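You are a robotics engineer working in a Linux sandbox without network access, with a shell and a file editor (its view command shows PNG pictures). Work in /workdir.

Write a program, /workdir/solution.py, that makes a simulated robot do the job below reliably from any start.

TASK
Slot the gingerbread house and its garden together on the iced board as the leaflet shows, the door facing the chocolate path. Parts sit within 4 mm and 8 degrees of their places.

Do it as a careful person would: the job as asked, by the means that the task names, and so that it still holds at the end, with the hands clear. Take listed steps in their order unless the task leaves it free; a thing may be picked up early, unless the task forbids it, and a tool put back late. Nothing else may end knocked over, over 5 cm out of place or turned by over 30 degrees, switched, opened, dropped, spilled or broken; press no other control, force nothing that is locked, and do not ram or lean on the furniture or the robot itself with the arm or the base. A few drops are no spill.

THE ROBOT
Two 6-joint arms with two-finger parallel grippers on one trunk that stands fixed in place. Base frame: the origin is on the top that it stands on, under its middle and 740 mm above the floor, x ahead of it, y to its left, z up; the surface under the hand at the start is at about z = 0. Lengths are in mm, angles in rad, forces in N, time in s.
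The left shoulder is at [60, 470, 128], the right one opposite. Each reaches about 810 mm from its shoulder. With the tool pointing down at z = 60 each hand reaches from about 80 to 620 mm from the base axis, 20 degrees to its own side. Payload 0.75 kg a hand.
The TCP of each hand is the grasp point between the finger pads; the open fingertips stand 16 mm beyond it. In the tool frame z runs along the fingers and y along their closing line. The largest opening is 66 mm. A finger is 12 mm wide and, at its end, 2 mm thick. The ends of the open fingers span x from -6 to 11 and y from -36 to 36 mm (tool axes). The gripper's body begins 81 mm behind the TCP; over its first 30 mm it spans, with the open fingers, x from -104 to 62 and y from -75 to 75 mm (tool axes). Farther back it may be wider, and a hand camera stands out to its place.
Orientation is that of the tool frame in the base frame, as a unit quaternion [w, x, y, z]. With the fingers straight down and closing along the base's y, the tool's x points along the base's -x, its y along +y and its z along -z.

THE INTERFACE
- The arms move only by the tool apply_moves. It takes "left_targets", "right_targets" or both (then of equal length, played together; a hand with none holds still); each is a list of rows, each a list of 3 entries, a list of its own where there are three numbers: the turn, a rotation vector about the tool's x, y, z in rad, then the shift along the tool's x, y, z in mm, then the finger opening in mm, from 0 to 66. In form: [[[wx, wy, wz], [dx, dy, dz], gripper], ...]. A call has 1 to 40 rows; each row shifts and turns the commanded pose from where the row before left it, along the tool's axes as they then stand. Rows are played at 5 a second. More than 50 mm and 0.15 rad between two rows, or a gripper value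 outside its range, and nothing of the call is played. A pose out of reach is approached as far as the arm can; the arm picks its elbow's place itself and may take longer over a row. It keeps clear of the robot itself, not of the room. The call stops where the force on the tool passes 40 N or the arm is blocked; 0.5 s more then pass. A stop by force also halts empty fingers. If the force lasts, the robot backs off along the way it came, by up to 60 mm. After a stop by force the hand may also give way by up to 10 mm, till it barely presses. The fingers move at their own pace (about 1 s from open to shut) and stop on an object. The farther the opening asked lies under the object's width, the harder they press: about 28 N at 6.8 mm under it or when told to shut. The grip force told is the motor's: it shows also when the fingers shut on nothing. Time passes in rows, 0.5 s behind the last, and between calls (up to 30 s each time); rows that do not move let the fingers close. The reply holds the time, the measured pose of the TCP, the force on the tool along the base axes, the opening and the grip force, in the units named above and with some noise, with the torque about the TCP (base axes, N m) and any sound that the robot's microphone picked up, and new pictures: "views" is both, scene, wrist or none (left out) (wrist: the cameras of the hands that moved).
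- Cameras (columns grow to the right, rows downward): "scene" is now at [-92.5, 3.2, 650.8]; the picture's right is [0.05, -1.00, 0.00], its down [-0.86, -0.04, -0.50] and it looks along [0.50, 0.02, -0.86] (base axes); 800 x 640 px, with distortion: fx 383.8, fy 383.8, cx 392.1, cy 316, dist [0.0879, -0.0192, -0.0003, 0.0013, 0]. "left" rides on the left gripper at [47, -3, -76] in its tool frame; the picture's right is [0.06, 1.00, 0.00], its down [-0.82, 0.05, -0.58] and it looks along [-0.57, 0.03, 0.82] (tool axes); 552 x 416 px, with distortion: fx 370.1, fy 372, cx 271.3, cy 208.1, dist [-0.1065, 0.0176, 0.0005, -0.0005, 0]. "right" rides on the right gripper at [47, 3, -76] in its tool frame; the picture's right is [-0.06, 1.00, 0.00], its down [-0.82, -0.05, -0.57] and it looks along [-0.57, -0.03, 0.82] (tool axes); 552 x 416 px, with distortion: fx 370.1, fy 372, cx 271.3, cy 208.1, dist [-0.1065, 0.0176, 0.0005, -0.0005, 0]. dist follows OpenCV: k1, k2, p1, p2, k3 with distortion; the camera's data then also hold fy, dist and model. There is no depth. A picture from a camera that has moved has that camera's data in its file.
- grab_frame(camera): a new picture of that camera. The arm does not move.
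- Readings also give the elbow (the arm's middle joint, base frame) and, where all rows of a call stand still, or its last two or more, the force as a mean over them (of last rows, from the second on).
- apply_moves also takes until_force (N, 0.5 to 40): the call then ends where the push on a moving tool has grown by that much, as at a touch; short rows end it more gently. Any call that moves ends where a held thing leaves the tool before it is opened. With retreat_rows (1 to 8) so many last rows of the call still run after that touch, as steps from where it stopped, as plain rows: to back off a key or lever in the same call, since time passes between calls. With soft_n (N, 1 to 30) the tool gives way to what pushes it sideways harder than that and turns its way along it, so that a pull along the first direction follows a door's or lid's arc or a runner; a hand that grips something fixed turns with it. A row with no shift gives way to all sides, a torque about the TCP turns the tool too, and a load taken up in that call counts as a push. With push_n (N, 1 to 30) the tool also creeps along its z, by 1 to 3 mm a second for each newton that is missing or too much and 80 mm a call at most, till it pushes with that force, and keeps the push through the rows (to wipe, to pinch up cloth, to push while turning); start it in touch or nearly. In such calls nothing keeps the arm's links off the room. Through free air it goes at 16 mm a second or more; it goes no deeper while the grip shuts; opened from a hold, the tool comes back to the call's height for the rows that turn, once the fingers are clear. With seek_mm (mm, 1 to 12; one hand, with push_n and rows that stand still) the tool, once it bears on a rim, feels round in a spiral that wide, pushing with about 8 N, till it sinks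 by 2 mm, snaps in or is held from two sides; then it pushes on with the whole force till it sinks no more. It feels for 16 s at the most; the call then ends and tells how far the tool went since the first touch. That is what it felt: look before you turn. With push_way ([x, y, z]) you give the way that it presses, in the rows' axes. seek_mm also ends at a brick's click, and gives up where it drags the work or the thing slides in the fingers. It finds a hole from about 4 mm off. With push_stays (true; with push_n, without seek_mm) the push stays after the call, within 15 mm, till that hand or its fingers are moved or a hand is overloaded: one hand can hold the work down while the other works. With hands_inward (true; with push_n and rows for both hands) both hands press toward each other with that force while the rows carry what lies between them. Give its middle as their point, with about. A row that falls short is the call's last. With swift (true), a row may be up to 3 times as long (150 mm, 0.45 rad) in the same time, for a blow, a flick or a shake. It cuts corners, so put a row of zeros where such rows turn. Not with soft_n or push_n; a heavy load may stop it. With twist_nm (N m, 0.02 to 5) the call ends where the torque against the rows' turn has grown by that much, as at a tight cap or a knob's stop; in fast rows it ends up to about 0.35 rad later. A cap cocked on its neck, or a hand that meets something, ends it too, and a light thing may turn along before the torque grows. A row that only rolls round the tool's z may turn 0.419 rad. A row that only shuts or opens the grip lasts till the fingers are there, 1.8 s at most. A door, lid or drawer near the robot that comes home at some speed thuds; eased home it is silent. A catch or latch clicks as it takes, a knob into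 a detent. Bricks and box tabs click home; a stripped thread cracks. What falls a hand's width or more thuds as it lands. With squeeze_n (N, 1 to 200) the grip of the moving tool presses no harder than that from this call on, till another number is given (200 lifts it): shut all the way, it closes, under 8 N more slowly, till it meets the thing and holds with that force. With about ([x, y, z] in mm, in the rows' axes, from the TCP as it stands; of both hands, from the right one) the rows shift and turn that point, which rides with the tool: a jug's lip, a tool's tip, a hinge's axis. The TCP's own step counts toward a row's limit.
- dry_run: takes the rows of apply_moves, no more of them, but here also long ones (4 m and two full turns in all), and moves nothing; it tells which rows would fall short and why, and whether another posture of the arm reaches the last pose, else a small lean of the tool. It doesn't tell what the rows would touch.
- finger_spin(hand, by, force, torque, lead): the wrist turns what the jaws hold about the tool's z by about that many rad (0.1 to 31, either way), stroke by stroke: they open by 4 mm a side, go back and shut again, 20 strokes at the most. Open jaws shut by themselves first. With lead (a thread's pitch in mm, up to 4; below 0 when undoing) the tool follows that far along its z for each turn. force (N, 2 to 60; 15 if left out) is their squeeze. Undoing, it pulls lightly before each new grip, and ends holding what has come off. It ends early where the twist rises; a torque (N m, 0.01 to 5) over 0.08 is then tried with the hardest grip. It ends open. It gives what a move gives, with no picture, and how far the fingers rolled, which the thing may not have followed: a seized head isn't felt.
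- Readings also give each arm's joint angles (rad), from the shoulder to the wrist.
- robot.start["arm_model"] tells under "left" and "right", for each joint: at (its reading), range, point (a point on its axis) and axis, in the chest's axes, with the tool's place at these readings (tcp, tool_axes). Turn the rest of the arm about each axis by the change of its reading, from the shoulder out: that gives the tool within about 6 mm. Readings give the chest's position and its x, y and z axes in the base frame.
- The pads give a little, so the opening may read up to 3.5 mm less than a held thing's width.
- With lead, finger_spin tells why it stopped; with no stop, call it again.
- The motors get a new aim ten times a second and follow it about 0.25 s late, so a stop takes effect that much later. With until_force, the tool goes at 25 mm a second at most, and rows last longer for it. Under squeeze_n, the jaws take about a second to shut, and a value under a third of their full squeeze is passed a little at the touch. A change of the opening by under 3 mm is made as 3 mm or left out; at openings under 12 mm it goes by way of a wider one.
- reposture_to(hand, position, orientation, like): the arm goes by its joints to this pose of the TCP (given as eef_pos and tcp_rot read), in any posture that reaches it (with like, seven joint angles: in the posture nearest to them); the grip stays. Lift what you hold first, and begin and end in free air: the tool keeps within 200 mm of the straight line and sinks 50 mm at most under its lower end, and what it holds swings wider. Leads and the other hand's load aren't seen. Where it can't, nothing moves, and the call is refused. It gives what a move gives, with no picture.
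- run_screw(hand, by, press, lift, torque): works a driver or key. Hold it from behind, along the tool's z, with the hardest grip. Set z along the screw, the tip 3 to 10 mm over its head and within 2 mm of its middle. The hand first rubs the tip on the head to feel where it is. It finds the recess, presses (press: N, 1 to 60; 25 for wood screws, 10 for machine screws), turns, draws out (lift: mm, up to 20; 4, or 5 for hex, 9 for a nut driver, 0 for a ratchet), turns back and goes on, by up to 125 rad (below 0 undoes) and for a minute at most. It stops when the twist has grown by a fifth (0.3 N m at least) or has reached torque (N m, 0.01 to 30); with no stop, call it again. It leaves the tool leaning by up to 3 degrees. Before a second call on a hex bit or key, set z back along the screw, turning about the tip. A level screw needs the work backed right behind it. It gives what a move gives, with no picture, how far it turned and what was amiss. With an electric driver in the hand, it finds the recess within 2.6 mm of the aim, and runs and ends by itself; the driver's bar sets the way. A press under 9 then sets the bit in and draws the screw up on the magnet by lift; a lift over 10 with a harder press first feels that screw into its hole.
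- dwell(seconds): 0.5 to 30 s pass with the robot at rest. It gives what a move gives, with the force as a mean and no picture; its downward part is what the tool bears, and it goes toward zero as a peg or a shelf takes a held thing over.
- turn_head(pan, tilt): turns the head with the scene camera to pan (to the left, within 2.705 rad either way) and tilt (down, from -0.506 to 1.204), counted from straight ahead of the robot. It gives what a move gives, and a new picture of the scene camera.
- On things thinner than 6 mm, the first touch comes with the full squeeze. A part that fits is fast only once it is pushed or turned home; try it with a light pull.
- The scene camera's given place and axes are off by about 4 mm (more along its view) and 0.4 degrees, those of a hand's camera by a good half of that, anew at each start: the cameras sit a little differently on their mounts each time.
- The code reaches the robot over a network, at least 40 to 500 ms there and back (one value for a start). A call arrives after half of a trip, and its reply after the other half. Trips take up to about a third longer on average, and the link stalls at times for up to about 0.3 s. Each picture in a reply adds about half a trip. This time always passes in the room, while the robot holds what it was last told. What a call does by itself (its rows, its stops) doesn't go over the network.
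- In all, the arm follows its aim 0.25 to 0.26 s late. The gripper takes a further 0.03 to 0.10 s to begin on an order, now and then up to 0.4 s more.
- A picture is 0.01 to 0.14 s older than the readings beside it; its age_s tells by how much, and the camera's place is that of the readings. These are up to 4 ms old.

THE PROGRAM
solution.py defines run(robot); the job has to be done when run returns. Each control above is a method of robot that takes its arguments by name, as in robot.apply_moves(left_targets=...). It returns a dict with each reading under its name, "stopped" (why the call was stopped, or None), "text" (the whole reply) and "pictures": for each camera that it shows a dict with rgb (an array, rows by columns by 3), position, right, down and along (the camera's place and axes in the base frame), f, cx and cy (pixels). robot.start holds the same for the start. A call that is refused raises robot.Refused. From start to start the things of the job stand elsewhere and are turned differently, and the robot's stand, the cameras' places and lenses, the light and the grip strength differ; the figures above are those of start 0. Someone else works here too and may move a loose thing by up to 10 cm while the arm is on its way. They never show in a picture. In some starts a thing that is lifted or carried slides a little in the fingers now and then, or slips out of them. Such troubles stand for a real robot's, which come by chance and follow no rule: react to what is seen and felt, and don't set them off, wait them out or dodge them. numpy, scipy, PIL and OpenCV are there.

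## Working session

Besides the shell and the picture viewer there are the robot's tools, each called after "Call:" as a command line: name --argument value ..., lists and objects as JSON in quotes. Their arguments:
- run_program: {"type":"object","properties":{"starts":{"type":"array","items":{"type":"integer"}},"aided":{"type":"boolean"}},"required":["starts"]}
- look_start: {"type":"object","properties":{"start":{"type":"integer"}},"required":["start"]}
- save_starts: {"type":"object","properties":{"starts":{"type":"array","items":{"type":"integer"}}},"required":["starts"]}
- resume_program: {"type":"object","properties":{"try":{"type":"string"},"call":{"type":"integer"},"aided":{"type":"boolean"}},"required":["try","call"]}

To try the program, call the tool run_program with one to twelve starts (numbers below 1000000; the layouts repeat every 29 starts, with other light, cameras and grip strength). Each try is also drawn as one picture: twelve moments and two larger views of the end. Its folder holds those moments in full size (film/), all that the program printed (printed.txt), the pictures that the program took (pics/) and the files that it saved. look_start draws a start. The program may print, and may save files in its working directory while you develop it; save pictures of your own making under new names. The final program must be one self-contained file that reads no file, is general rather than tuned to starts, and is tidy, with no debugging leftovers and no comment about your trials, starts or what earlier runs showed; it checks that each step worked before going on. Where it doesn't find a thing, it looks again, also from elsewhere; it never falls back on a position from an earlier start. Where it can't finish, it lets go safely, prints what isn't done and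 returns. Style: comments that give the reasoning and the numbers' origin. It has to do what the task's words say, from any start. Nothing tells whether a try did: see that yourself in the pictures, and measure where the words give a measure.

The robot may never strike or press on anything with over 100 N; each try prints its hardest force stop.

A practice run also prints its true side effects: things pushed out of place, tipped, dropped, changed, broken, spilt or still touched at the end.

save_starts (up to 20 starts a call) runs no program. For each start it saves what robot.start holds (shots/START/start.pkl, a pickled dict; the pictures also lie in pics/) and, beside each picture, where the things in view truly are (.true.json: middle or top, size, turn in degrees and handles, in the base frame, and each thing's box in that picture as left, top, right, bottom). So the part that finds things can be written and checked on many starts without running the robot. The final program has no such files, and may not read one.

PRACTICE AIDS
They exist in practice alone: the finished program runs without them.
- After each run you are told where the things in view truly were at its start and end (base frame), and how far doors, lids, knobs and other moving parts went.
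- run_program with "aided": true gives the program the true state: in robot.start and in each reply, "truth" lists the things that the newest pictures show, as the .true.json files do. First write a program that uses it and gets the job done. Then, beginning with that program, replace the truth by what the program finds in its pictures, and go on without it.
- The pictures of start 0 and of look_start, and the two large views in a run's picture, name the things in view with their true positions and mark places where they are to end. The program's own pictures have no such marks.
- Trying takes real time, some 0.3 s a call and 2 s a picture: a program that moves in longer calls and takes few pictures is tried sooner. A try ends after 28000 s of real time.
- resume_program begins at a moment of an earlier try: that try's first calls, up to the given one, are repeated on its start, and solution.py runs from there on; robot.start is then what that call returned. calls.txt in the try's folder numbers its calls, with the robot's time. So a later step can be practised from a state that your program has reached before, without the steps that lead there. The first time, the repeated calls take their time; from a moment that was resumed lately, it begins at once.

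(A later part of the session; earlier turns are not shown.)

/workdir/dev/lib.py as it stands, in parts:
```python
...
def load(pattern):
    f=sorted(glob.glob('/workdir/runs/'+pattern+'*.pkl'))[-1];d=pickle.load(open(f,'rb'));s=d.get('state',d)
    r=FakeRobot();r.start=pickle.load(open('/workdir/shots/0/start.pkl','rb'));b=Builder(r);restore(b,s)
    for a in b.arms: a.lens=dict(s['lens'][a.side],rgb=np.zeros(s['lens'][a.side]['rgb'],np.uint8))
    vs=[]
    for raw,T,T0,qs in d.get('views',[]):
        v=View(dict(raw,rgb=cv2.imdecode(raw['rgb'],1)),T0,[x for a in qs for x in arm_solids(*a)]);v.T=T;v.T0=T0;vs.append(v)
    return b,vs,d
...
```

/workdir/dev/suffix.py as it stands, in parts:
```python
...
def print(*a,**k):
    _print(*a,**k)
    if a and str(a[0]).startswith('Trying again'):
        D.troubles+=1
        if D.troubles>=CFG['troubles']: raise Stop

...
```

```bash
cd /workdir; python3 - <<'E'
import glob,pickle,numpy as np,re
for d in sorted(glob.glob('runs/09[1-7]_*')):
    try: C=pickle.load(open(d+'/calls.pkl','rb'))
    except Exception as e: continue
    L=[l for l in open(d+'/printed.txt') if 'GRASP' in l and 'w8.0' in l]
    out={'left':[],'right':[]}
    for l in L:
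        n=int(l.split()[0]);side=l.split()[4];c=[x for x in C if x[0]<=n and x[1]==side]
        out[side].append((c[-3][6],c[-1][6],c[-2][8],c[-1][8]))
    for s,v in out.items():
        if len(v)>3: print(d[5:],s[0],' '.join('%.1f>%.1f:%.1f'%(a,b,f) for a,b,_,f in sorted(v)))
E
ls runs | head -100 | tr '\n' ' '; ls tmp | tr '\n' ' '
```

```text
091_start126 l 9.2>6.8:16.0 9.2>7.0:14.2 9.2>7.3:15.2 9.2>7.5:16.0 9.2>7.5:16.9 9.2>7.7:16.9 9.5>7.3:13.7 9.5>7.3:13.7 9.7>6.8:11.7
091_start128 l 9.4>7.4:10.4 9.4>7.4:10.7 9.4>7.4:11.4 9.8>7.0:7.8 9.8>7.0:9.2 9.8>7.0:9.4 9.8>7.4:9.1 9.8>7.4:10.4 9.8>7.8:9.6
091_start132 l 9.2>6.8:11.9 9.2>7.1:12.8 9.2>7.1:12.6 9.2>7.5:14.7 9.5>7.1:12.2 9.5>7.1:11.2 9.5>7.1:12.5 9.5>7.1:12.6 9.5>7.5:11.3
091_start134 l 9.2>7.0:14.1 9.2>7.3:15.5 9.5>6.8:12.2 9.5>7.3:13.8 9.7>7.0:11.9 9.7>7.3:13.0 9.7>7.3:13.2 9.7>7.7:15.5
091_start136 l 9.2>6.8:15.5 9.2>7.1:15.6 9.2>7.5:16.2 9.5>6.8:12.0 9.5>7.1:13.2 9.5>7.1:13.7 9.5>7.1:14.6 9.5>7.5:13.8 9.5>7.5:14.4
091_start140 l 9.4>7.0:10.6 9.6>7.0:9.8 9.6>7.3:9.5 9.6>7.3:9.9 9.6>7.3:9.5 9.6>7.3:9.7 9.6>7.3:10.6 9.6>7.5:10.4 9.6>7.8:11.7
091_start142 l 9.2>7.1:10.1 9.2>7.1:9.5 9.2>7.1:9.4 9.2>7.5:10.0 9.2>7.5:10.5 9.5>7.5:9.4 9.5>7.5:10.0 9.5>7.5:9.6 9.5>7.8:10.2
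091_start144 l 9.2>6.7:14.0 9.2>7.2:16.1 9.4>7.6:15.5 9.5>7.4:13.7 9.5>7.6:14.9 9.7>7.0:11.7 9.7>7.0:12.0 9.7>7.4:12.7
092_start147 l 9.2>6.8:15.1 9.2>7.2:16.2 9.2>7.2:15.8 9.3>7.0:14.0 9.4>7.2:13.8 9.4>7.6:15.5 9.8>7.0:11.8 9.8>7.3:12.7 9.8>7.3:12.2
092_start152 l 9.4>7.2:10.0 9.4>7.4:10.5 9.4>7.7:11.6 9.6>7.2:8.9 9.6>7.7:9.3 9.8>7.2:6.9 9.8>7.4:7.6 9.8>7.4:8.5
092_start154 l 9.3>7.0:10.9 9.3>7.0:10.9 9.3>7.4:11.4 9.3>7.4:11.2 9.6>7.0:9.8 9.6>7.4:10.5 9.6>7.4:10.4 9.6>7.7:11.2 9.6>7.7:10.8
092_start156 l 9.4>6.8:10.0 9.4>7.2:11.5 9.4>7.6:13.2 9.4>7.6:12.6 9.7>7.2:10.1 9.7>7.6:9.9 9.7>7.6:10.6 9.7>7.6:10.7 9.7>7.6:10.7
092_start159 l 9.2>7.3:15.7 9.2>7.3:16.5 9.5>6.7:12.6 9.5>7.3:13.7 9.5>7.3:13.6 9.8>7.0:10.8 9.8>7.0:11.9 9.8>7.6:12.1 9.8>7.6:13.1
092_start167 l 9.4>7.0:12.0 9.4>7.4:11.7 9.4>7.4:12.3 9.8>7.0:8.2 9.8>7.0:9.8 9.8>7.4:10.2 9.8>7.4:9.3 9.8>7.4:10.1 9.8>7.8:10.0
092_start172 l 9.2>6.6:14.3 9.2>6.9:14.0 9.2>7.6:16.7 9.6>6.9:13.4 9.6>7.3:12.6 9.6>7.3:14.3 9.6>7.6:14.5 9.6>7.6:14.7
092_start173 l 9.4>7.0:8.2 9.4>7.3:7.6 9.4>7.3:9.0 9.8>7.3:7.7 9.8>7.3:7.9 9.8>7.3:8.0 9.8>7.3:7.1 9.8>7.7:8.9
093_start13 l 9.3>7.1:9.4 9.3>7.4:9.2 9.3>7.4:9.9 9.6>7.4:7.8
093_start23 l 9.2>7.0:14.8 9.5>7.3:13.9 9.7>7.0:12.0 9.7>7.3:13.1
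093_start3 l 9.2>7.0:15.3 9.2>7.0:15.8 9.2>7.0:15.5 9.6>7.0:13.7
093_start8 l 9.2>7.0:13.4 9.5>7.0:12.6 9.5>7.2:13.1 9.8>7.2:11.4
095_start200 l 9.2>7.6:16.7 9.4>7.1:13.8 9.4>7.1:14.2 9.7>6.9:11.7 9.7>6.9:12.2 9.7>6.9:12.6 9.7>7.3:12.2 9.7>7.3:12.4 9.7>7.3:13.1
095_start202 l 9.4>6.8:12.8 9.4>7.0:14.6 9.4>7.3:14.9 9.4>7.3:14.9 9.4>7.3:15.0 9.4>7.3:16.0 9.4>7.8:17.3 9.6>7.0:12.4
096_start10 l 9.3>6.9:12.6 9.3>7.2:12.9 9.3>7.2:14.0 9.6>7.2:11.2
096_start13 l 9.3>7.4:9.4 9.3>7.4:9.5 9.6>7.4:8.5 9.6>7.4:8.6 9.6>7.4:9.1 9.6>7.4:8.2
096_start23 l 9.2>7.0:14.1 9.2>7.3:14.7 9.5>7.3:14.0 9.7>7.0:11.5
096_start8 l 9.2>7.0:13.1 9.5>7.0:12.3 9.5>7.2:12.5 9.5>7.2:13.9 9.8>7.2:11.7
002_start1 004_start21 005_start21 006_start21 007_start13 007_start21 008_start21 009_start21 010_start21 011_start21 012_start15 012_start21 012_start7 013_start21 014_start21 015_start21 016_start21 017_start21 018_start21 019_start21 020_start21 021_start21 022_start21 023_start21 024_start21 025_start21 026_start21 027_start21 028_start21 029_start21 030_start21 031_start0 032_start0 033_start0 034_start0 035_start0 036_start0 037_start0 038_start0 039_start0 040_start21 041_start0 042_start21 043_start0 044_start21 045_start21 046_start21 047_start0 048_start21 049_start21 050_start0 051_start0 051_start1 051_start13 051_start2 051_start21 051_start3 051_start4 051_start5 051_start6 051_start7 052_start0 053_start0 053_start21 054_start0 055_start0 056_start0 057_start0 058_start0 058_start14 058_start3 058_start7 059_start7 060_start7 061_start7 062_start7 063_start7 064_start7 065_start7 066_start7 067_start7 068_start7 069_start7 070_start7 071_start7 072_start7 073_start59 073_start60 073_start61 073_start65 073_start66 073_start67 073_start69 073_start73 073_start77 073_start80 073_start83 073_start85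 074_start65 075_start65 007_start13.pkl 007_start21.pkl a.png a.py a.txt b.png b.py b.txt b210.py board_ba.pkl c.png d.png e.py f1a.txt f1b.txt f2.py f3.py f4.py g.py g.txt g2.py geo.py l.py lag.py m.png m2.png r210.py roofT.pkl s.py sol_098.py solution_073.py src_095 src_handover t.py v.py x.py x_wall.py 
```

```bash
cd /workdir && cat > solution.py <<'E'
import numpy as np,time
def run(robot):
    if robot.start['t']==0: raise SystemExit('replay only')
    rng=np.random.default_rng(1);heard=[];t0=time.time()
    def mv(o,s=7.9):
        a=robot.apply_moves(left_targets=[[[0,0,0],[0,0,0],float(o)]],squeeze_n=s);r=robot.dwell(seconds=1)
        heard.extend(l for x in (a,r) for l in x['text'].split('\n') if 'heard' in l)
        return r['left_finger_gap'],r['left_finger_force'],a['left_finger_force']
    for k in range(60):
        s=[7.9,5,3][k%3]
        mv(16);g1=mv(11.5+.6)[0];aim=rng.choice([9.6,10.,10.4]);g=mv(aim,200)[0]
        if g<9.45 or g>10.3+k*.015: print('skip',aim,g1,g);continue
        r=mv(0,s);r2=robot.dwell(seconds=3)
        print('aim',aim,'g1',g1,'pre',g,'s',s,'->',r,r2['left_finger_force'],heard,flush=True)
        if heard or time.time()-t0>150: break
E
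```

```text
(no output)
```

Call:
resume_program --try "098_start203" --call 1155

```text
start 203: the program ran to its end; ended at 2084 s after 102 calls; force stops 0; side effects: gb snowman broken; bit~0/0 is still touched; picture: runs/101_start203/film.png
truly, at the start (base frame, mm): iced house board middle [325.0, 35.0, 13.0], turned -90.0 degrees; gingerbread side wall middle [299.0, 388.0, 54.0], turned -80.0 degrees; door gable middle [348.0, 396.0, 67.0], turned -80.0 degrees; gingerbread roof panel middle [265.0, -363.0, 32.0], turned 7.0 degrees; biscuit tree middle [418.0, 287.0, 56.0], turned -80.0 degrees; biscuit fence middle [399.0, -218.0, 33.0], turned -83.0 degrees; lollipop middle [267.0, -155.0, 5.0], turned 137.0 degrees; gingerbread side wall middle [250.0, 379.0, 54.0], turned -80.0 degrees; window gable middle [397.0, 405.0, 67.0], turned -80.0 degrees; gingerbread roof panel middle [384.0, -349.0, 32.0], turned 7.0 degrees; biscuit tree middle [369.0, 278.0, 56.0], turned -80.0 degrees; biscuit fence middle [349.0, -224.0, 33.0], turned -83.0 degrees; lollipop middle [390.0, -118.0, 31.0], turned 138.0 degrees; gingerbread chimney middle [295.0, -227.0, 41.0], turned -94.0 degrees; gingerbread man middle [319.0, 270.0, 54.0], turned -80.0 degrees; biscuit snowman middle [270.0, 261.0, 54.0], turned -80.0 degrees
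truly, at the end (base frame, mm): iced house board middle [325.0, 35.0, 13.0], turned -90.0 degrees; gingerbread side wall middle [360.0, -10.0, 60.0], turned -180.0 degrees; door gable middle [320.0, 35.0, 85.0], turned 90.0 degrees; gingerbread roof panel middle [361.0, -11.0, 127.0], turned -89.0 degrees; biscuit tree middle [385.0, 152.0, 62.0], turned -91.0 degrees; biscuit fence middle [399.0, -218.0, 33.0], turned -83.0 degrees; lollipop middle [97.0, -148.0, 5.0], turned 120.0 degrees; gingerbread side wall middle [360.0, 80.0, 60.0], turned -180.0 degrees; window gable middle [400.0, 36.0, 85.0], turned -90.0 degrees; gingerbread roof panel middle [361.0, 82.0, 127.0], turned 91.0 degrees; biscuit tree middle [385.0, -81.0, 62.0], turned -90.0 degrees; biscuit fence middle [349.0, -224.0, 33.0], turned -83.0 degrees; lollipop middle [121.0, 2.0, 5.0], turned 89.0 degrees; gingerbread chimney middle [360.0, 35.0, 165.0], turned -89.0 degrees; gingerbread man middle [280.0, 147.0, 60.0], turned -90.0 degrees; biscuit snowman middle [-14656.0, 14044.0, -60694.0], turned -80.0 degrees
aim 10.0 g1 13.2 pre 10.2 s 7.9 -> (7.6, 11.7, 11.6) 12.2 []
skip 10.0 12.5 9.2
skip 10.4 13.5 10.6
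skip 10.4 13.5 10.6
skip 9.6 13.5 8.9
aim 9.6 g1 12.9 pre 9.6 s 3 -> (7.6, 14.6, 14.0) 14.5 []
aim 10.4 g1 12.5 pre 10.2 s 7.9 -> (7.6, 10.4, 10.2) 10.2 []
aim 10.4 g1 12.5 pre 10.2 s 5 -> (7.6, 11.7, 12.0) 11.6 []
skip 9.6 12.5 9.2
skip 9.6 13.5 8.9
skip 10.4 12.9 10.9
aim 10.0 g1 12.9 pre 9.6 s 3 -> (7.6, 15.1, 14.9) 14.9 []
skip 9.6 12.5 9.2
aim 10.4 g1 13.2 pre 10.2 s 5 -> (9.9, 7.7, 7.3) 7.0 ['heard: crash']
```

```bash
cd /workdir; for r in 03[1-9]_start0 04[0-9]_start* 05[0,2-7]_start*; do for d in runs/$r; do echo "== $d $(wc -l < $d/printed.txt) $(grep -c . $d/solution.py)"; grep -v '^\s*$' $d/printed.txt | head -7 | cut -c1-190; done; done 2>/dev/null | head -150
```

```text
== runs/031_start0 3166 1885
   2    2    2s  fitting leaflet True [ 517.6 -199.5] -84.6 0.41/550
   5   11    9s  fitting board True [328.   40.8] -90.2 0.98/369
   5   11    9s  fitting leaflet True [ 522.3 -201.7] -84.6 0.55/639
   5   11   11s  fitting rack True [352.6 402.7] -80.3 0.77/954
   5   11   12s  fitting tray True [ 352.8 -219.7] -82.9 0.60/503
  17   58   33s  calib (array([  0.9,   5.8,  -9.5,   7. , -12.4,  38.7]), array([ 1. , -1.8,  2.7,  1.8,  1. ,  0.8])) (array([-0.,  0., -0.,  0., -0., -0.]), array([0., 0., 0., 0., 0., 0.]
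  30  105   56s  calib (array([ -1.1,   6. , -10.6,   6.8, -12.5,  36.8]), array([ 0.7, -2. ,  3. ,  1.9,  1.3,  1.1])) (array([  7.9,   5.6,  -5.8, -25.8, -20.1,  52.9]), array([ 0.7, -0.8,
== runs/032_start0 15 118
start 576.6 [-0. -0. -0.] gap 7.0 F 20.4 f [-0.9 -2.2 -0.2]  
hold 577.5 [-0.   0.  -0.1] gap 7.0 F 21.0 f [-0.3 -2.7  0. ]  
hold 578.3 [-0.  -0.1 -0.1] gap 7.0 F 20.8 f [-0.4 -2.4 -0. ]  
hold 579.2 [-0.  -0.1 -0.2] gap 7.0 F 21.0 f [-0.9 -2.1  0.2]  
push 0.5 580.0 [-0.  -0.2 -0.2] gap 7.0 F 21.1 f [-0.3 -2.3 -0.8]  
push 1.0 580.9 [ 0.  -0.4 -0.2] gap 7.0 F 20.9 f [-1.  -4.3 -0.1]  
push 1.5 581.8 [ 0.  -0.5 -0.2] gap 7.0 F 21.7 f [-2.  -6.1 -0.4]  
== runs/033_start0 13 120
start 574.5 [0. 0. 0.] gap 26.4 F 0.1 f [-1.3 -4.3 -1. ]  
sq 6 to 6.5: 7.0/21.0  7.0/20.8  7.0/21.0  open 22.0
sq 6 to 6: 7.0/19.5  7.0/19.3  7.0/19.1  open 22.0
sq 6 to 5: 7.0/18.9  7.0/19.2  7.0/19.0  open 22.0
sq 3 to 6: 7.0/18.9  7.0/18.8  7.0/18.9  open 22.0
sq 3 to 5: 7.0/19.2  7.0/19.2  7.0/18.9  open 22.0
sq 3 to 3: 7.0/19.1  7.0/19.1  7.0/18.9  open 22.0
== runs/034_start0 18 123
start 574.5 [0. 0. 0.] gap 26.4 F 0.1 f [-1.3 -4.3 -1. ]  
sq 6 to 11: 11.6/0.0  11.6/0.0  11.6/0.1  
sq 6 to 10: 11.6/0.1  14.6/0.0  11.2/0.1  
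sq 6 to 9: 10.0/0.0  10.0/0.1  10.0/0.0  
sq 6 to 8.5: 10.4/0.0  10.4/0.1  10.2/0.1  
sq 6 to 8: 8.4/0.0  8.4/0.1  8.4/0.0  
sq 6 to 7.5: 7.8/2.0  7.8/1.9  7.8/2.4  
== runs/035_start0 21 122
start 574.5 [0. 0. 0.] gap 26.4 F 0.1 f [-1.3 -4.3 -1. ]  
sq 200 to 7.5: 7.8/3.1  7.8/2.8  7.8/3.0  
sq 200 to 7: 11.0/0.0  7.0/20.9  7.8/2.1  
sq 200 to 7: 7.6/7.8  6.0/0.1 CRASH 6.0/0.0  
sq 200 to 7: 6.0/0.0  6.0/0.1  6.0/0.0  
sq 200 to 6.8: 6.0/0.0  6.0/0.0  6.0/0.0  
sq 200 to 6.6: 6.0/0.0  6.0/0.1  6.0/0.1  
== runs/036_start0 1 127
start 574.5 [0. 0. 0.] gap 26.4 F 0.1 f [-1.3 -4.3 -1. ]  
sq 10: 7.0/20.8 7.0/20.3 | 7.0/19.5 7.0/19.4 | 7.4/8.1 7.4/8.5 | 7.2/15.2 7.2/15.9 | 0.0/0.0 CRASH
== runs/037_start0 17 141
start 491.9 [ 0. -0.  0.] gap 46.2 F 0.1 f [ -7.    2.3 -11.8]  
sq 6: 28.4/4.8 28.4/5.0 | 28.4/4.9 28.4/4.8 | 28.4/4.9 28.4/5.1 | 28.4/4.8 28.4/5.4 | 28.6/4.2 28.6/4.2 | 28.4/5.1 28.4/5.2 | 28.8/3.8 28.8/3.6 | 
sq 3: 28.8/3.4 28.8/4.1 | 28.8/3.3 28.8/3.3 | 29.0/2.4 29.0/2.6 | 28.4/3.8 28.4/3.6 | 28.8/3.1 28.8/3.1 | 28.8/3.9 28.8/2.8 | 28.8/3.8 28.8/3.5 | 
sq 10: 27.8/8.1 27.8/8.1 | 27.8/8.2 27.8/7.7 | 27.8/8.8 27.8/8.0 | 27.6/8.4 27.6/8.3 | 27.6/8.7 27.6/8.5 | 27.6/7.6 27.6/8.6 | 27.6/8.9 27.6/8.1 | 
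sq 15: 27.2/13.7 27.2/13.6 | 27.2/13.1 27.2/13.4 | 27.0/13.0 27.0/13.4 | 27.0/13.8 27.0/13.2 | 27.0/13.3 27.0/13.4 | 27.0/13.6 27.0/13.6 | 27.0/13.2 27.0/13.7 | 
sq 6: to 29 29.4/1.1 29.4/0.6 | to 28 28.6/3.7 28.6/3.7 | to 27 28.4/4.7 28.4/4.8 | to 26 28.4/4.9 28.4/4.6 | to 25 28.4/4.9 28.4/4.2 | to 24 28.4/4.3 28.4/4.1 | to 22 28.4/4.9 28.4/4.7 | 
sq 200: to 29 29.2/1.6 29.2/1.1 | to 28 26.4/22.9 26.4/21.9 | to 27 28.0/5.3 28.0/5.2 | to 26 27.8/7.0 27.8/7.3 | to 25 27.2/9.5 27.2/9.5 | to 24 27.2/12.1 27.2/11.8 | to 22 26.8/17.0 26.8/1
== runs/038_start0 2 128
start 574.5 [0. 0. 0.] gap 26.4 F 0.1 f [-1.3 -4.3 -1. ]  
to 5.5: 20.4/0.0(576.0) | 7.6/7.5(2.2) 7.6/7.1(0.9) 7.6/7.6(0.9) | 26.4/0.1(1.6) | 7.6/6.6(2.5) 7.6/7.1(0.9) 7.6/7.0(0.8) | 
to 5: 19.6/0.1(1.7) | 6.0/0.1(1.4) CRASH
== runs/039_start0 1 129
start 574.5 [0. 0. 0.] gap 26.4 F 0.1 f [-1.3 -4.3 -1. ]  
(14, 9, 5.5): 14.4/0.0 8.8/0.0 5.8/0.1 CRASH
== runs/040_start21 6 128
start left 273.9 [-0.  0. -0.] gap 24.5 F 0.1 f [ 0.9  0.7 -4.6]  
5.5 200: 6.8/20 6.8/19 6.8/19 6.8/19 6.8/19 6.8/19 6.8/19 6.8/19 6.8/19 6.8/19 6.8/19 6.8/19 6.8/19 6.8/19 
4.5 200: 6.8/21 6.8/19 6.8/19 6.8/19 6.8/18 6.8/19 6.8/18 6.8/19 6.8/18 6.8/18 6.8/18 6.8/19 6.8/19 6.8/19 
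0 6: 6.8/17 7.1/9 7.1/6 6.8/18 6.8/17 7.1/6 7.5/6 6.8/16 6.8/18 7.1/9 7.1/7 7.5/6 6.8/18 6.8/16 
0 12: 6.5/21 6.5/19 6.8/16 6.8/12 6.8/16 6.5/21 6.8/19 6.5/19 6.8/17 6.8/13 6.8/16 6.5/21 6.5/19 6.8/14 
0 200: 6.1/25 6.1/25 6.1/25 6.1/25 6.1/25 6.1/25 6.1/25 6.1/25 6.1/25 6.1/25 6.1/25 6.1/25 6.1/24 6.1/25 
== runs/041_start0 1 131
start right 708.5 [-0. -0. -0.] gap 25.6 F 0.1 f [-2.5 -6.2 -1.3]  
0 6: 7.2/13 0.0/0 CRASH
== runs/042_start21 3 131
start left 761.2 [-0. -0. -0.] gap 23.8 F 0.1 f [ 1.8 -4.6 -1.8]  
0 6: 7.5/12 7.8/8 7.8/6 7.8/6 7.1/18 7.5/15 7.8/6 7.5/19 7.5/19 7.5/15 7.8/6 7.8/4 
0 12: 7.5/19 7.5/20 7.5/19 7.5/20 7.5/12 7.5/19 7.5/20 7.5/20 7.5/17 7.5/17 7.5/14 7.5/20 
0 200: 8.5/25 CRASH
== runs/043_start0 46 134
start right 574.5 [0. 0. 0.] gap 26.4 F 0.1 f [-1.3 -4.3 -1. ]  
['stopped', 'text', 'taken']
taken
t: 578.1
left_eef_pos: [195.7, 79.1, 133.9]
left_tcp_rot: [0.333, 0.852, -0.037, 0.403]
left_ft_force: [1.0, 0.2, -0.5]
== runs/044_start21 17 130
start left 273.9 [-0.  0. -0.] gap 24.5 F 0.1 f [ 0.9  0.7 -4.6]  
['stopped', 'text', 'every row is in reach', 'pictures'] every row is in reach
6 40 0: 3.00:7.5/7 Traceback (most recent call last):
  File "<frozen runpy>", line 203, in _run_module_as_main
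  File "<frozen runpy>", line 88, in _run_code
== runs/045_start21 34 129
start left 273.9 [-0.  0. -0.] gap 24.5 F 0.1 f [ 0.9  0.7 -4.6]  
200 8: 14.3>8.8/0 8.8/0| 15.0>7.8/1 7.8/1| 16.0>8.2/0 8.2/0| 17.0>8.2/0 8.2/0| 18.0>8.2/0 8.2/0| 18.0>8.2/0 8.2/0| 19.0>8.5/0 8.5/0| 
200 7.5: 14.6>7.8/2 7.8/2| 15.0>7.8/1 7.8/1| 16.0>8.2/0 8.2/1| 17.0>6.8/17 8.2/1| 18.0>8.2/0 8.2/0| 18.0>7.1/18 8.2/0| 19.0>6.8/17 7.8/2| 
200 7: 13.9>6.8/19 6.8/18| 15.3>7.8/2 7.8/2| 15.6>6.8/19 11.9/0| 17.0>6.8/18 6.8/18| 18.0>7.1/18 6.8/18| 18.0>7.5/4 7.5/4| 19.7>6.8/18 6.8/18| 
200 6.5: 14.3>6.8/18 6.8/18| 15.0>7.5/5 7.5/5| 15.6>6.8/19 6.8/18| 16.7>7.5/4 7.5/4| 17.3>6.8/18 6.8/18| 18.7>7.5/4 7.5/5| 19.4>6.8/18 6.8/18| 
200 6.1: 13.9>7.5/5 7.5/5| 14.6>6.8/18 6.8/18| 15.6>6.8/20 6.8/19| 16.7>7.5/5 7.5/5| 17.3>6.8/18 6.8/18| 18.7>7.5/5 7.5/5| 19.4>6.8/17 6.8/18| 
200 6: 13.9>6.8/19 6.8/19| 15.0>6.8/19 6.8/19| 15.6>6.8/20 6.8/19| 16.7>6.8/19 6.8/19| 17.7>6.8/19 6.8/19| 18.7>6.8/19 6.8/19| 19.7>6.8/20 6.8/19| 
== runs/046_start21 13 133
start left 273.9 [-0.  0. -0.] gap 24.5 F 0.1 f [ 0.9  0.7 -4.6]  
1 6.5: 12.2>6.8/17(2.0) 7.1/18| 12.9>7.5/5(1.3) 7.5/4| 14.6>10.9/1(2.2) 7.8/2| 15.6>7.5/5(1.2) 7.5/5| 16.7>7.8/2(1.2) 7.8/2| 16.7>7.5/5(1.3) 7.5/5| 
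1 5.5: 11.6>7.8/3(1.6) 7.8/2| 12.6>7.1/19(2.0) 7.1/18| 13.9>6.8/18(2.0) 6.8/18| 15.0>6.8/18(2.0) 6.8/17| 16.0>6.8/18(2.0) 7.8/2| 16.7>10.2/1(2.2) 7.8/2| 
1 4.5: 11.9>13.9/0(1.8) 8.2/0| 13.3>6.8/18(2.0) 7.1/18| 13.9>14.3/0(1.7) 10.5/0| 15.0>7.8/3(1.8) 7.8/3| 16.7>6.8/18(2.0) 6.8/17| 16.7>14.3/0(1.8) 7.8/3| 
1 3.5: 11.6>8.5/0(2.4) 7.8/2| 12.6>6.8/18(2.0) 7.8/2| 13.6>7.8/1(2.0) 7.8/0| 15.6>7.8/1(2.0) 7.8/1| 16.7>7.8/0(2.0) 11.9/0| 16.7>7.8/2(2.0) 7.8/1| 
2 6.5: 11.9>7.5/4(1.6) 7.5/5| 13.3>11.6/0(2.4) 7.8/1| 13.6>7.8/2(2.2) 7.8/2| 15.6>7.8/1(2.4) 7.8/1| 16.7>7.5/5(1.8) 7.5/5| 17.3>7.8/1(2.4) 7.8/2| 
2 5.5: 11.9>7.1/18(1.9) 7.5/2| 12.6>7.8/1(2.3) 7.8/1| 13.9>7.8/1(2.4) 7.8/2| 15.6>11.2/1(2.6) 10.5/0| 16.7>7.8/1(2.4) 7.8/1| 16.7>7.8/1(2.1) 7.8/1| 
== runs/047_start0 1 128
start right 574.5 [0. 0. 0.] gap 26.4 F 0.1 f [-1.3 -4.3 -1. ]  
2: 13.4>2.0/0 CRASH
== runs/048_start21 7 133
start left 273.9 [-0.  0. -0.] gap 24.5 F 0.1 f [ 0.9  0.7 -4.6]  
0 4: 7.8/3>7.8/3(0.8) 7.8/2 7.8/4| 7.8/2>6.8/18(1.0) 6.8/18 6.8/18| 7.8/3>7.8/2(0.8) 7.8/3 7.8/3| 7.5/4>7.5/5(0.8) 7.5/4 7.5/4| 7.8/2>6.8/18(1.1) 6.8/18 6.8/18| 7.5/4>7.5/5(0.8) 7.5/4 7.5/5|
0 6: 7.8/3>6.8/19(0.8) 6.8/19 6.8/19| 7.5/5>7.5/5(0.9) 7.5/5 7.5/4| 7.5/4>7.5/4(0.8) 7.5/5 7.5/4| 7.5/4>7.5/4(0.8) 7.5/4 7.5/4| 7.8/2>6.8/18(1.1) 6.8/18 6.8/18| 7.8/3>6.8/19(1.0) 6.8/18 6.8/
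0 7.9: 7.5/5>6.8/20(1.4) 6.8/20 6.8/19| 6.8/17>6.8/14(1.0) 6.8/14 6.8/14| 7.5/4>6.8/19(1.0) 6.8/19 6.8/19| 7.5/5>6.8/20(1.3) 6.8/19 6.8/19| 7.5/4>6.8/19(1.0) 6.8/19 6.8/20| 7.8/2>6.8/18(1.0)
0 10: 7.5/4>6.8/19(1.1) 6.8/19 6.8/19| 7.1/14>7.1/13(0.8) 7.1/13 7.1/13| 7.5/3>6.8/19(1.0) 6.8/19 6.8/19| 7.5/4>6.8/19(0.9) 6.8/19 6.8/19| 7.5/4>6.8/19(0.9) 6.8/20 6.8/19| 7.5/4>6.8/19(1.1) 
4.5 7.9: 7.5/4>6.8/20(1.3) 6.8/20 6.8/19| 7.8/2>6.8/18(1.0) 6.8/19 6.8/18| 7.8/3>6.8/19(1.1) 6.8/19 6.8/19| 7.5/4>6.8/19(1.1) 6.8/19 6.8/19| 7.5/3>6.8/19(0.9) 6.8/19 6.8/18| 7.5/4>6.8/19(0.9
4.5 200: 7.8/2>6.8/18(0.9) 6.8/18 6.8/18| 7.5/2>6.8/19(0.9) 6.8/19 6.8/18| 7.5/3>6.8/19(1.0) 6.8/19 6.8/20| 7.5/4>6.8/20(1.0) 6.8/19 6.8/19| 7.5/4>6.8/19(0.9) 6.8/19 6.8/19| 7.5/4>6.8/19(1.0
== runs/049_start21 5 137
start left 273.9 [-0.  0. -0.] gap 24.5 F 0.1 f [ 0.9  0.7 -4.6]  
7.9: | 9.5>11,| 9.9>9,| 10.2>7,| 10.5>7,7,| 11.2>18,18,18,| 11.6>15,17,18,| 11.9>15,| 12.9>8,8,11,20,| 13.3>7,7,20,| 13.6>18,| 14.3>18,18,| 14.6>18,18,| 15.6>8,8,11,18,| 16.0>7,| 16.3>6,8,| 
7: | 9.2>12,| 9.9>8,8,8,| 10.9>18,| 11.2>18,18,18,| 11.6>17,18,18,| 11.9>17,| 12.9>8,10,9,10,| 13.3>7,7,8,17,| 14.3>10,18,18,| 15.0>16,18,| 15.6>8,8,10,10,| 16.0>6,7,| 16.3>18,| 16.7>5,| 17.
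8.5: | 9.2>12,| 9.9>9,| 10.2>7,7,| 10.9>18,| 11.2>18,18,18,| 11.6>17,18,18,18,| 12.6>10,| 12.9>8,10,10,| 13.3>7,7,19,| 13.9>18,| 14.3>18,18,| 14.6>13,17,| 15.0>16,| 15.6>8,10,20,| 16.0>18,| 
10: | 9.2>12,| 9.5>11,| 9.9>9,| 10.2>20,| 10.5>19,| 10.9>18,19,| 11.2>19,| 11.6>12,15,18,17,| 12.6>8,11,| 12.9>19,20,| 13.3>20,| 13.6>10,20,| 13.9>20,20,| 14.6>16,19,19,| 15.6>16*,17,17*,18,
== runs/050_start0 2 139
start right 574.5 [0. 0. 0.] gap 26.4 F 0.1 f [-1.3 -4.3 -1. ]  
70 88 17.4>9.6 16.4>10.4 16.6>10.6 17.6>10.0 17.4>10.6 17.6>11.6 16.6>10.6 17.2>9.2 15.2>9.6 16.4>10.4 17.2>11.0 15.0>9.2 16.2>10.2 17.4>11.4 16.4>10.4 17.6>10.0 17.4>9.8 15.6>10.8 14.8>10.6
| 9.2>14,12,13,13,14,| 9.6>11,11,11,12,| 9.8>10,11,| 10.0>10,8,9,9,8,9,9,10,9,10,9,10,10,9,9,10,10,| 10.2>8,8,8,8,8,| 10.4>7,7,7,8,7,7,8,7,7,7,8,7,8,8,8,8,8,8,8,8,8,7,| 10.6>6,6,6,6,6,6,6,6,
== runs/052_start0 4 136
start right 257.4 [-0. -0. -0.] gap 17.0 F 0.1 f [-1.3  0.5 -5.3]  
10.4>6.2/4 6.2/6 |10.0>6.0/6 6.0/6 |10.4>5.8/10 5.8/10 |10.0>6.0/6 6.0/6 |10.0>6.0/7 6.0/6 |9.6>6.0/8 6.0/8 |10.6>5.6/10 5.8/10 |10.4>5.8/10 5.8/10 |10.4>5.6/9 5.6/10 |10.6>5.6/10 5.6/10 |9.
0 12: 5.6/12 5.6/13 5.6/12 5.6/12 5.6/11 5.4/12 5.2/12 5.2/12 5.2/12 5.4/11 
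0 200: 4.8/28 4.6/28 4.6/28 4.6/28 4.6/28 4.6/28 4.6/28 4.6/28 4.6/28 4.6/28 
== runs/053_start0 3340 1902
   2    2    3s  fitting leaflet True [ 517.6 -199.5] -84.6 0.41/550
   5   11    9s  fitting board True [327.7  40.6] -90.2 0.97/369
   5   11    9s  fitting leaflet True [ 522.3 -201.6] -84.7 0.55/639
   5   11   12s  fitting rack True [352.5 402.5] -80.3 0.76/954
   5   11   13s  fitting tray True [ 352.8 -219.8] -82.9 0.60/503
  17   60   33s  calib (array([  0.2,   6.1,  -9.8,   6.7, -12.3,  38.2]), array([ 0.8, -2. ,  2.7,  1.2,  1.1,  0.9])) (array([ 0., -0.,  0.,  0., -0.,  0.]), array([0., 0., 0., 0., 0., 0.]
  30  108   55s  calib (array([ -1.5,   6.3, -10.7,   6.5, -12.4,  36.6]), array([ 0.7, -2.1,  3.1,  1.4,  1.3,  1.1])) (array([  7.9,   4.7,  -4.6, -26.1, -20.6,  53. ]), array([ 0.7, -0.8,
== runs/053_start21 3364 1902
   2    2    3s  fitting leaflet True [ 525.7 -224. ] -91.7 0.65/426
   5   12    9s  fitting board True [311.7  49.7] -89.2 0.96/369
   5   12    9s  fitting leaflet True [ 528.5 -223.3] -92.0 0.70/639
   5   12   11s  fitting rack True [368.2 410.5] -83.6 0.72/940
   5   12   13s  fitting tray True [ 364.3 -190.8] -89.9 0.56/503
  17   63   33s  calib (array([ -6.1,   4. ,   2.1,  17. , -22. , -52.9]), array([-0.6,  1.5,  2.4, -1. ,  3.7,  2.1])) (array([-0.,  0., -0.,  0.,  0.,  0.]), array([0., 0., 0., 0., 0., 0.]
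  30  111   55s  calib (array([-13.6,   4.8,  -1.3,  16.5, -22.1, -57.6]), array([-1.2,  1. ,  3.5, -0.5,  4.4,  2.6])) (array([ 11.4,  12.5, -14.3, -55.1,  32.1,   1.5]), array([ 3. , -0.3,
== runs/054_start0 22 1517
t: 462.9
left_eef_pos: [299.4, 199.5, 231.4]
```

```bash
cd /workdir && grep -l "heard: crash" runs/0[5-9]*/printed.txt; python3 - <<'E'
import glob,pickle,numpy as np,re,collections
allv=[]
for d in sorted(glob.glob('runs/09[1-5]_*')):
    try: C=pickle.load(open(d+'/calls.pkl','rb'))
    except Exception as e: continue
    L=[l for l in open(d+'/printed.txt') if 'GRASP' in l and 'w8.0' in l]
    out={'left':[],'right':[]}
    for l in L:
        w=l.split();n=int(w[0]);side=w[4];k=int(w[7][:-1]);c=[x for x in C if n-k<x[0]<=n and x[2]=='dwell']
        g=[x[6] for x in c][:-1]
        out[side]+=list(zip(g[0::3],g[1::3]))
    for s,v in out.items():
        if len(v)>10:
            v=np.array(v);allv.append(v);print(d[5:],s[0],len(v),'%.2f %.2f'%(v[:,1].mean(),v[:,1].std()),' '.join('%.1f:%d'%x for x in sorted(collections.Counter(v[:,1]).items())))
v=np.vstack(allv)
for lo in np.arange(11,14.6,.4):
    m=(v[:,0]>=lo)&(v[:,0]<lo+.4)
    if m.any(): print('%.1f'%lo,m.sum(),'%.2f %.2f'%(v[m,1].mean(),v[m,1].std()),'%.2f'%((v[m,1]>9.45)&(v[m,1]<9.85)).mean())
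E
```

```text
runs/058_start3/printed.txt
runs/058_start7/printed.txt
runs/059_start7/printed.txt
runs/060_start7/printed.txt
runs/061_start7/printed.txt
runs/083_start109/printed.txt
runs/083_start114/printed.txt
runs/091_start144/printed.txtTraceback (most recent call last):
  File "<stdin>", line 15, in <module>
    return _nx.concatenate(arrs, 0, dtype=dtype, casting=casting)
           ~~~~~~~~~~~~~~~^^^^^^^^^^^^^^^^^^^^^^^^^^^^^^^^^^^^^^^
ValueError: need at least one array to concatenate
```

```bash
cd /workdir && grep -h -B4 -A1 "heard: crash" runs/083*/printed.txt runs/091*/printed.txt | cut -c1-200; grep -h GRASP runs/095_start200/printed.txt | head -3; python3 - <<'E'
import glob,pickle,numpy as np,re,collections
allv=[]
for d in sorted(glob.glob('runs/09[1-5]_*')):
    try: C=pickle.load(open(d+'/calls.pkl','rb'))
    except Exception as e: continue
    L=[l for l in open(d+'/printed.txt') if 'GRASP' in l and 'w8.0' in l]
    out={'left':[],'right':[]}
    for l in L:
        w=l.split();n=int(w[0]);side=w[4];k=int(w[7][:-1]);c=[x for x in C if n-k<x[0]<=n]
        g=[x[6] for x in c[2::2]][:-1]
        out[side]+=list(zip(g[0::3],g[1::3]))
    for s,v in out.items():
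        if len(v)>10:
            v=np.array(v);allv.append(v);print(d[5:],s[0],len(v),'%.2f %.2f'%(v[:,1].mean(),v[:,1].std()),' '.join('%.1f:%d'%x for x in sorted(collections.Counter(v[:,1]).items())))
v=np.vstack(allv)
for lo in np.arange(11,14.6,.4):
    m=(v[:,0]>=lo)&(v[:,0]<lo+.4)
    if m.any(): print('%.1f'%lo,m.sum(),'%.2f %.2f'%(v[m,1].mean(),v[m,1].std()),'%.2f'%((v[m,1]>9.45)&(v[m,1]<9.85)).mean())
E
```

```text
1023 1737 1058s  overview lol 0.27/21
1023 1737 1060s  route snowman left 1.5 [ 0.  0. 78.] w8 z[ 0.2 -0.  -1. ] b36  2s
1023 1737 1060s  TAKE left snowman [ 0.  0. 78.] w8 z[ 0.2 -0.  -1. ] b36
1026 1748 1065s   pin snowman True 0.64/36 moved [-0.3 -0.3  0.3] [ 0.1  0.7 -0.7] 
1086 1834 1099s    !! left None ['heard: crash'] [0.7, 0.3, 0.1]
1087 1836 1100s   GRASP left w8.0 in 49: from 8.0 to 9.5/10
--
1874 3669 2188s  INSERT left fence [ -98. -100.   14.]
1883 3693 2202s    pin fence True  moved [ 0.6  1.1 -1.5] [ 0.2 -0.4  0.1] 
1883 3693 2202s   measured 0.70/52 0.85/95 0.73/87 board 0.96/38 0.98/50 0.99/62 off goal [ 0.8  1.7 28.7] [ 0.9 -0.3  0.4] miss 28.8 1.0 cams 0.7 1.0 1.1
1883 3693 2202s   corner first -8.0
1902 3715 2216s    !! left None ['heard: crash'] [0.8, 1.4, -2.8]
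1903 3716 2217s    HARD left 0.0 26.4
--
2070 4074 2394s  overview
2070 4074 2395s  route fence left 1.7 [ 0.  0. 33.] w8 z[-0.  0. -1.] b36  1s
2070 4074 2395s  TAKE left fence [ 0.  0. 33.] w8 z[-0.  0. -1.] b36
2076 4095 2402s   pin fence True 0.99/30 moved [0.3 0.2 0. ] [-0.4  0.6  0.3] 
2123 4161 2440s    !! left None ['heard: crash'] [1.4, -2.0, 0.8]
2137 4183 2447s   GRASP left w8.0 in 49: from 10.3 to 0.0/16
--
1390 1970 1308s  overview wal 0.35/36
1390 1970 1310s  route fence right 1.5 [ 0.  0. 33.] w8 z[-0.  0. -1.] b36  1s
1390 1970 1310s  TAKE right fence [ 0.  0. 33.] w8 z[-0.  0. -1.] b36
1394 1986 1316s   pin fence True 0.99/32 moved [-0.6 -1.1  0.2] [-0.7 -0.5 -0.1] 
1455 2061 1347s    !! right None ['heard: crash'] [2.3, 0.3, 1.1]
1456 2063 1348s   GRASP right w8.0 in 49: from 8.1 to 0.3/0
--
1519 2288 1524s    pin fence True  moved [0.7 0.7 0.5] [ 0.5 -0.6  0.3] 
1519 2288 1524s   measured 0.91/32 0.70/98 0.85/91 board 0.92/30 0.98/92 0.96/77 off goal [-1.4 -1.1 11.3] [ 0.5  0.6 -0.3] miss 11.5 0.8 cams 1.0 1.0 1.2
1519 2288 1524s   corner first 8.0
1535 2302 1539s    HARD right 0.0 25.7
1535 2302 1539s    !! right stopped in row 1 (right hand): the held thing left the tool; the commanded pose is now the measured one ['heard: crash'] [3.1, 18.0, 1.5]
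1536 2303 1540s     !! right stopped (right hand): the held thing left the tool; the commanded pose is now the measured one [] [-1.1, -14.3, -2.3]
  89  269  156s   GRASP left w8.0 in 7: from 9.7 to 6.9/13
 164  373  209s   GRASP left w8.0 in 13: from 9.7 to 6.9/12
 230  456  260s   GRASP left w8.0 in 7: from 9.4 to 7.1/14
091_start126 l 29 9.02 0.40 8.6:6 8.8:10 9.0:2 9.2:6 9.5:2 9.7:1 9.9:1 10.1:1
091_start128 l 22 9.30 0.57 8.6:7 9.0:3 9.4:3 9.8:6 10.1:3
091_start128 r 14 8.99 0.44 8.6:6 9.0:4 9.4:3 10.1:1
091_start132 l 21 9.21 0.52 8.2:1 8.5:2 8.8:5 9.2:4 9.5:5 9.9:3 10.2:1
091_start134 l 42 9.12 0.55 8.4:1 8.6:11 8.8:11 9.0:3 9.2:2 9.5:2 9.7:4 9.9:4 10.1:4
091_start136 l 28 9.29 0.57 8.5:5 8.8:6 9.2:3 9.5:6 9.9:5 10.2:3
091_start140 l 44 9.26 0.60 8.3:3 8.6:8 8.8:7 9.1:4 9.4:1 9.6:8 9.9:8 10.1:5
091_start140 r 21 9.41 0.57 8.3:1 8.6:2 8.8:3 9.1:3 9.6:3 9.9:6 10.1:3
091_start142 l 36 9.21 0.62 8.2:1 8.5:7 8.8:9 9.2:5 9.5:4 9.9:5 10.2:5
091_start142 r 11 9.28 0.65 8.2:1 8.5:2 8.8:1 9.2:1 9.5:2 9.9:3 10.2:1
091_start144 l 15 9.35 0.54 8.5:1 8.6:3 9.2:2 9.4:1 9.5:2 9.7:3 9.9:1 10.1:2
092_start147 l 28 9.17 0.53 8.4:1 8.5:3 8.7:4 8.8:4 9.0:2 9.2:3 9.3:1 9.4:2 9.8:3 9.9:2 10.0:3
092_start152 l 29 9.24 0.57 8.4:4 8.6:2 8.9:5 9.1:5 9.4:3 9.6:2 9.8:3 10.1:5
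092_start152 r 15 9.02 0.58 8.4:4 8.6:2 8.9:2 9.1:3 9.4:1 9.8:1 10.1:2
092_start154 l 16 9.27 0.51 8.3:1 8.6:3 9.0:1 9.3:4 9.6:5 9.9:1 10.2:1
092_start156 l 31 9.07 0.55 8.3:2 8.6:12 9.0:5 9.4:4 9.7:5 10.1:3
092_start159 l 21 9.24 0.59 8.4:3 8.7:5 9.0:1 9.2:2 9.5:3 9.8:4 10.1:3
092_start167 l 32 9.19 0.50 8.6:8 9.0:12 9.4:3 9.8:6 10.1:3
092_start172 l 36 9.21 0.57 8.2:1 8.6:8 8.9:10 9.2:3 9.6:5 9.9:6 10.2:3
092_start173 l 22 9.37 0.53 8.4:1 8.8:6 9.1:3 9.4:3 9.8:5 10.1:4
093_start3 l 17 9.18 0.53 8.5:3 8.9:6 9.2:3 9.6:1 10.0:4
095_start200 l 23 9.32 0.61 8.4:2 8.6:4 8.8:3 9.2:1 9.4:2 9.7:6 10.1:5
095_start202 l 44 9.11 0.58 8.3:5 8.6:10 8.8:6 9.1:5 9.4:7 9.6:1 9.9:7 10.1:3
11.0 122 9.31 0.65 0.18
11.4 171 9.08 0.51 0.08
11.8 144 9.36 0.55 0.23
12.2 84 8.85 0.33 0.02
12.6 26 9.68 0.27 0.58
13.0 11 9.13 0.68 0.00
13.4 5 9.04 0.50 0.40
13.8 1 9.60 0.00 1.00
14.2 1 8.80 0.00 0.00
```

```bash
cd /workdir && cat dev/ed.py && cat src/30_vision.py | sed -n 200,336p
```

```text
def sub(f,a,b,n=1):
    import glob
    f=glob.glob('/workdir/src/%s*'%f)[0] if f.isdigit() else '/workdir/'+f
    s=open(f).read();assert a in s,(f,a);assert n!=1 or s.count(a)==1,('several',f,a)
    open(f,'w').write(s.replace(a,b))
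def between(f,a,b,new):
    import glob
    f=glob.glob('/workdir/src/%s*'%f)[0] if f.isdigit() else '/workdir/'+f
    s=open(f).read();i=s.index(a);j=s.index(b,i+1) if b else len(s)
    open(f,'w').write(s[:i]+new+s[j:])
        return (fall * shows).sum(1) / (shows.sum(1) + 3)


class Doubt:
    """How far a thing or a camera may be from where it is thought to be: standard deviations of
    shifts (mm) along and turns (degrees) about the axes of frame."""

    def __init__(self, subject, frame, shifts, turns):
        # Rounding errors in the frame would treble with each fit.
        self.subject, self.frame = subject, pose(rot(turn_of(frame)), frame[:3, 3])
        self.sigma = np.r_[np.broadcast_to(shifts, 3), np.broadcast_to(turns, 3) * DEG]

    def slopes(self, camera, thing, points, gain):
        """Strides by which these marks move for each of the six steps."""
        sense = -1 if self.subject is camera else self.subject in thing.carriers()
        R = self.frame[:3, :3]
        return sense * np.hstack([gain @ R, np.cross(points - self.frame[:3, 3], gain) @ R])


def fit(views, things, others, doubts, begun=0.0):
    """Moves the doubted things and cameras till the things' marks lie on the pictures' edges:
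    Gauss-Newton with a narrowing search, in which edges that are far off count for little.
    begun are the steps already made. It tells the sum of all steps' squares, in standard deviations."""
    sigma = np.concatenate([doubt.sigma for doubt in doubts])
    total = np.zeros(len(sigma)) + begun
    for stage, span in enumerate((6, 4, 3, 2, 2)):
        if stage % 3 == 0:
            seen = [(view, thing, view.visible_marks(thing, others)) for view in views for thing in things]
        slopes, offsets, clears = [np.zeros((0, len(sigma)))], [[]], [[]]
        for view, thing, marks in seen:
            if len(marks):
                uv, stride, gain = view.edges(marks, thing.T)
                offset, clear = view.match(marks, uv, stride, span)
                points = apply(thing.T, marks["point"])
                slopes.append(np.hstack([doubt.slopes(view, thing, points, gain) for doubt in doubts]))
                offsets.append(offset * (clear > 0))
                clears.append(clear)
        J, offset, clear = np.vstack(slopes), np.concatenate(offsets), np.concatenate(clears)
        step = np.zeros(len(sigma))
        for _ in range(6):
            weight = clear / (1 + ((offset - J @ step) / (0.45 * span)) ** 2) ** 2 / (0.5 * span) ** 2
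            step = np.linalg.solve(J.T * weight @ J + np.diag(sigma ** -2), J.T @ (weight * offset) - total / sigma ** 2)
        total += step
        for doubt, part in zip(doubts, step.reshape(-1, 6)):
            doubt.subject.T = doubt.frame @ twist(part) @ inverse(doubt.frame) @ doubt.subject.T
    return ((total / sigma) ** 2).sum()


def ranked(views, marks, poses, reach, count, penalty=0.0):
    """The indices of the poses that suit the pictures best; marks holds one set for each view."""
    chunks = np.array_split(poses, 1 + len(poses) * max(map(len, marks)) // 200000)
    scores = np.mean([np.concatenate([view.contrast(own, chunk, np.float32(reach)) for chunk in chunks])
                      for view, own in zip(views, marks)], 0)
    return np.argsort(penalty - scores)[:count]


def unlike(poses, shape, distance, count):
    """The indices of the first poses that differ from all earlier ones by more than distance."""
    points = apply(poses, shape.skin[::1 + len(shape.skin) // 12])
    left, chosen = np.arange(len(poses)), []
    while len(left) and len(chosen) < count:
        chosen.append(left[0])
        left = left[norm(points[left] - points[left[0]]).mean(1) > distance]
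    return chosen


def joint_support(views, thing, others):
    shares, counts = np.transpose([view.support(thing, others) for view in views])
    return shares @ counts / (counts.sum() + 5)


def locate(views, thing, others, doubt):
    """Finds the thing within the doubt about it and tells its support. Repeating patterns would trap
    a plain fit, so a narrowing swarm of random poses goes first, and the best few are fitted."""
    start, frame, random = thing.T, doubt.frame, np.random.default_rng(1)
    marks = [random.permutation(view.visible_marks(thing, others))[:160] for view in views]
    if sum(map(len, marks)) < 8:
        return 0.0
    steps, reach = np.zeros((1, 6)), min(max(doubt.sigma[:3].max(), 1.5), 3.0)
    for scale, share in ((1.3, 1), (0.5, 0.8), (0.25, 0.5)):
        steps = np.vstack([steps, random.choice(steps, 1500) + scale * doubt.sigma * random.normal(size=(1500, 6))])
        poses = frame @ twist(steps) @ inverse(frame) @ start
        order = ranked(views, marks, poses, max(share * reach, 1.0), 200, 0.004 * ((steps / doubt.sigma) ** 2).sum(1))
        steps = steps[order[unlike(poses[order], thing.shape, scale * reach, 20)]]
    results = []
    for step in np.vstack([steps[:3], np.zeros(6)]):
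        thing.T = frame @ twist(step) @ inverse(frame) @ start
        strain = fit(views, [thing], others, [doubt], step)
        results.append((joint_support(views, thing, others), strain, thing.T))
    support, _, thing.T = max(results, key=lambda result: result[0] - 0.003 * result[1])
    return support


def overlap(shape, poses, things):
    """How deep the shape, at each of these poses, would stick in the things or in the table."""
    points = apply(poses, shape.skin[::1 + len(shape.skin) // 60])
    depth = -points[..., 2].min(-1)
    for solid, T in solids_of(things):
        depth = np.maximum(depth, -solid.distance(apply(inverse(T), points)).min(-1))
    return depth


def hunt(views, thing, others, poses, shifts, turns, give, tries=8):
    """Finds the thing near one of very many poses, which more and more marks thin out. It may not stick
    deeper than give in what else is known. It tells how well both edges and colours suit it, from 0 to 1."""
    marks = np.random.default_rng(0).permutation(thing.shape.marks)
    for used, count in ((80, 5000), (500, 1000)):
        poses = poses[ranked(views, [marks[:used]] * len(views), poses, 3, count)] if len(poses) else poses
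    poses = poses[overlap(thing.shape, poses, others) < give]
    results = [(0.0, thing.T)]
    for thing.T in poses[unlike(poses, thing.shape, 8, tries)]:
        support = locate(views, thing, others, Doubt(thing, shift(thing.middle()), shifts, turns))
        colours = np.mean([view.contrast(view.visible_marks(thing, others), thing.T[None], np.float32(2))
                           for view in views])
        results.append((np.sqrt(support * max(colours, 0)), thing.T))
    score, thing.T = max(results, key=lambda result: result[0])
    return score


def camera_doubt(camera):
    """What is left after calibration: the arm's play and sag."""
    return Doubt(camera, camera.T, 1.0, 0.3)


def information(camera, subject, landmarks, others):
    """What a picture would tell of the subject's pose, when the landmarks have to fix the camera's own."""
    doubts = [Doubt(subject, shift(subject.middle()), 1, 1), camera_doubt(camera)]
    H = np.diag(np.r_[np.zeros(6), doubts[1].sigma ** -2])
    for thing in [subject] + landmarks:
        marks = camera.visible_marks(thing, others)
        if len(marks):
            points, gain = apply(thing.T, marks["point"]), camera.edges(marks, thing.T)[2]
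            J = np.hstack([doubt.slopes(camera, thing, points, gain) for doubt in doubts])
            H += J.T @ J / 3.0 ** 2         # neighbouring marks err alike, so each counts as 3 strides
    return H[:6, :6] - H[:6, 6:] @ np.linalg.solve(H[6:, 6:], H[6:, :6])
```

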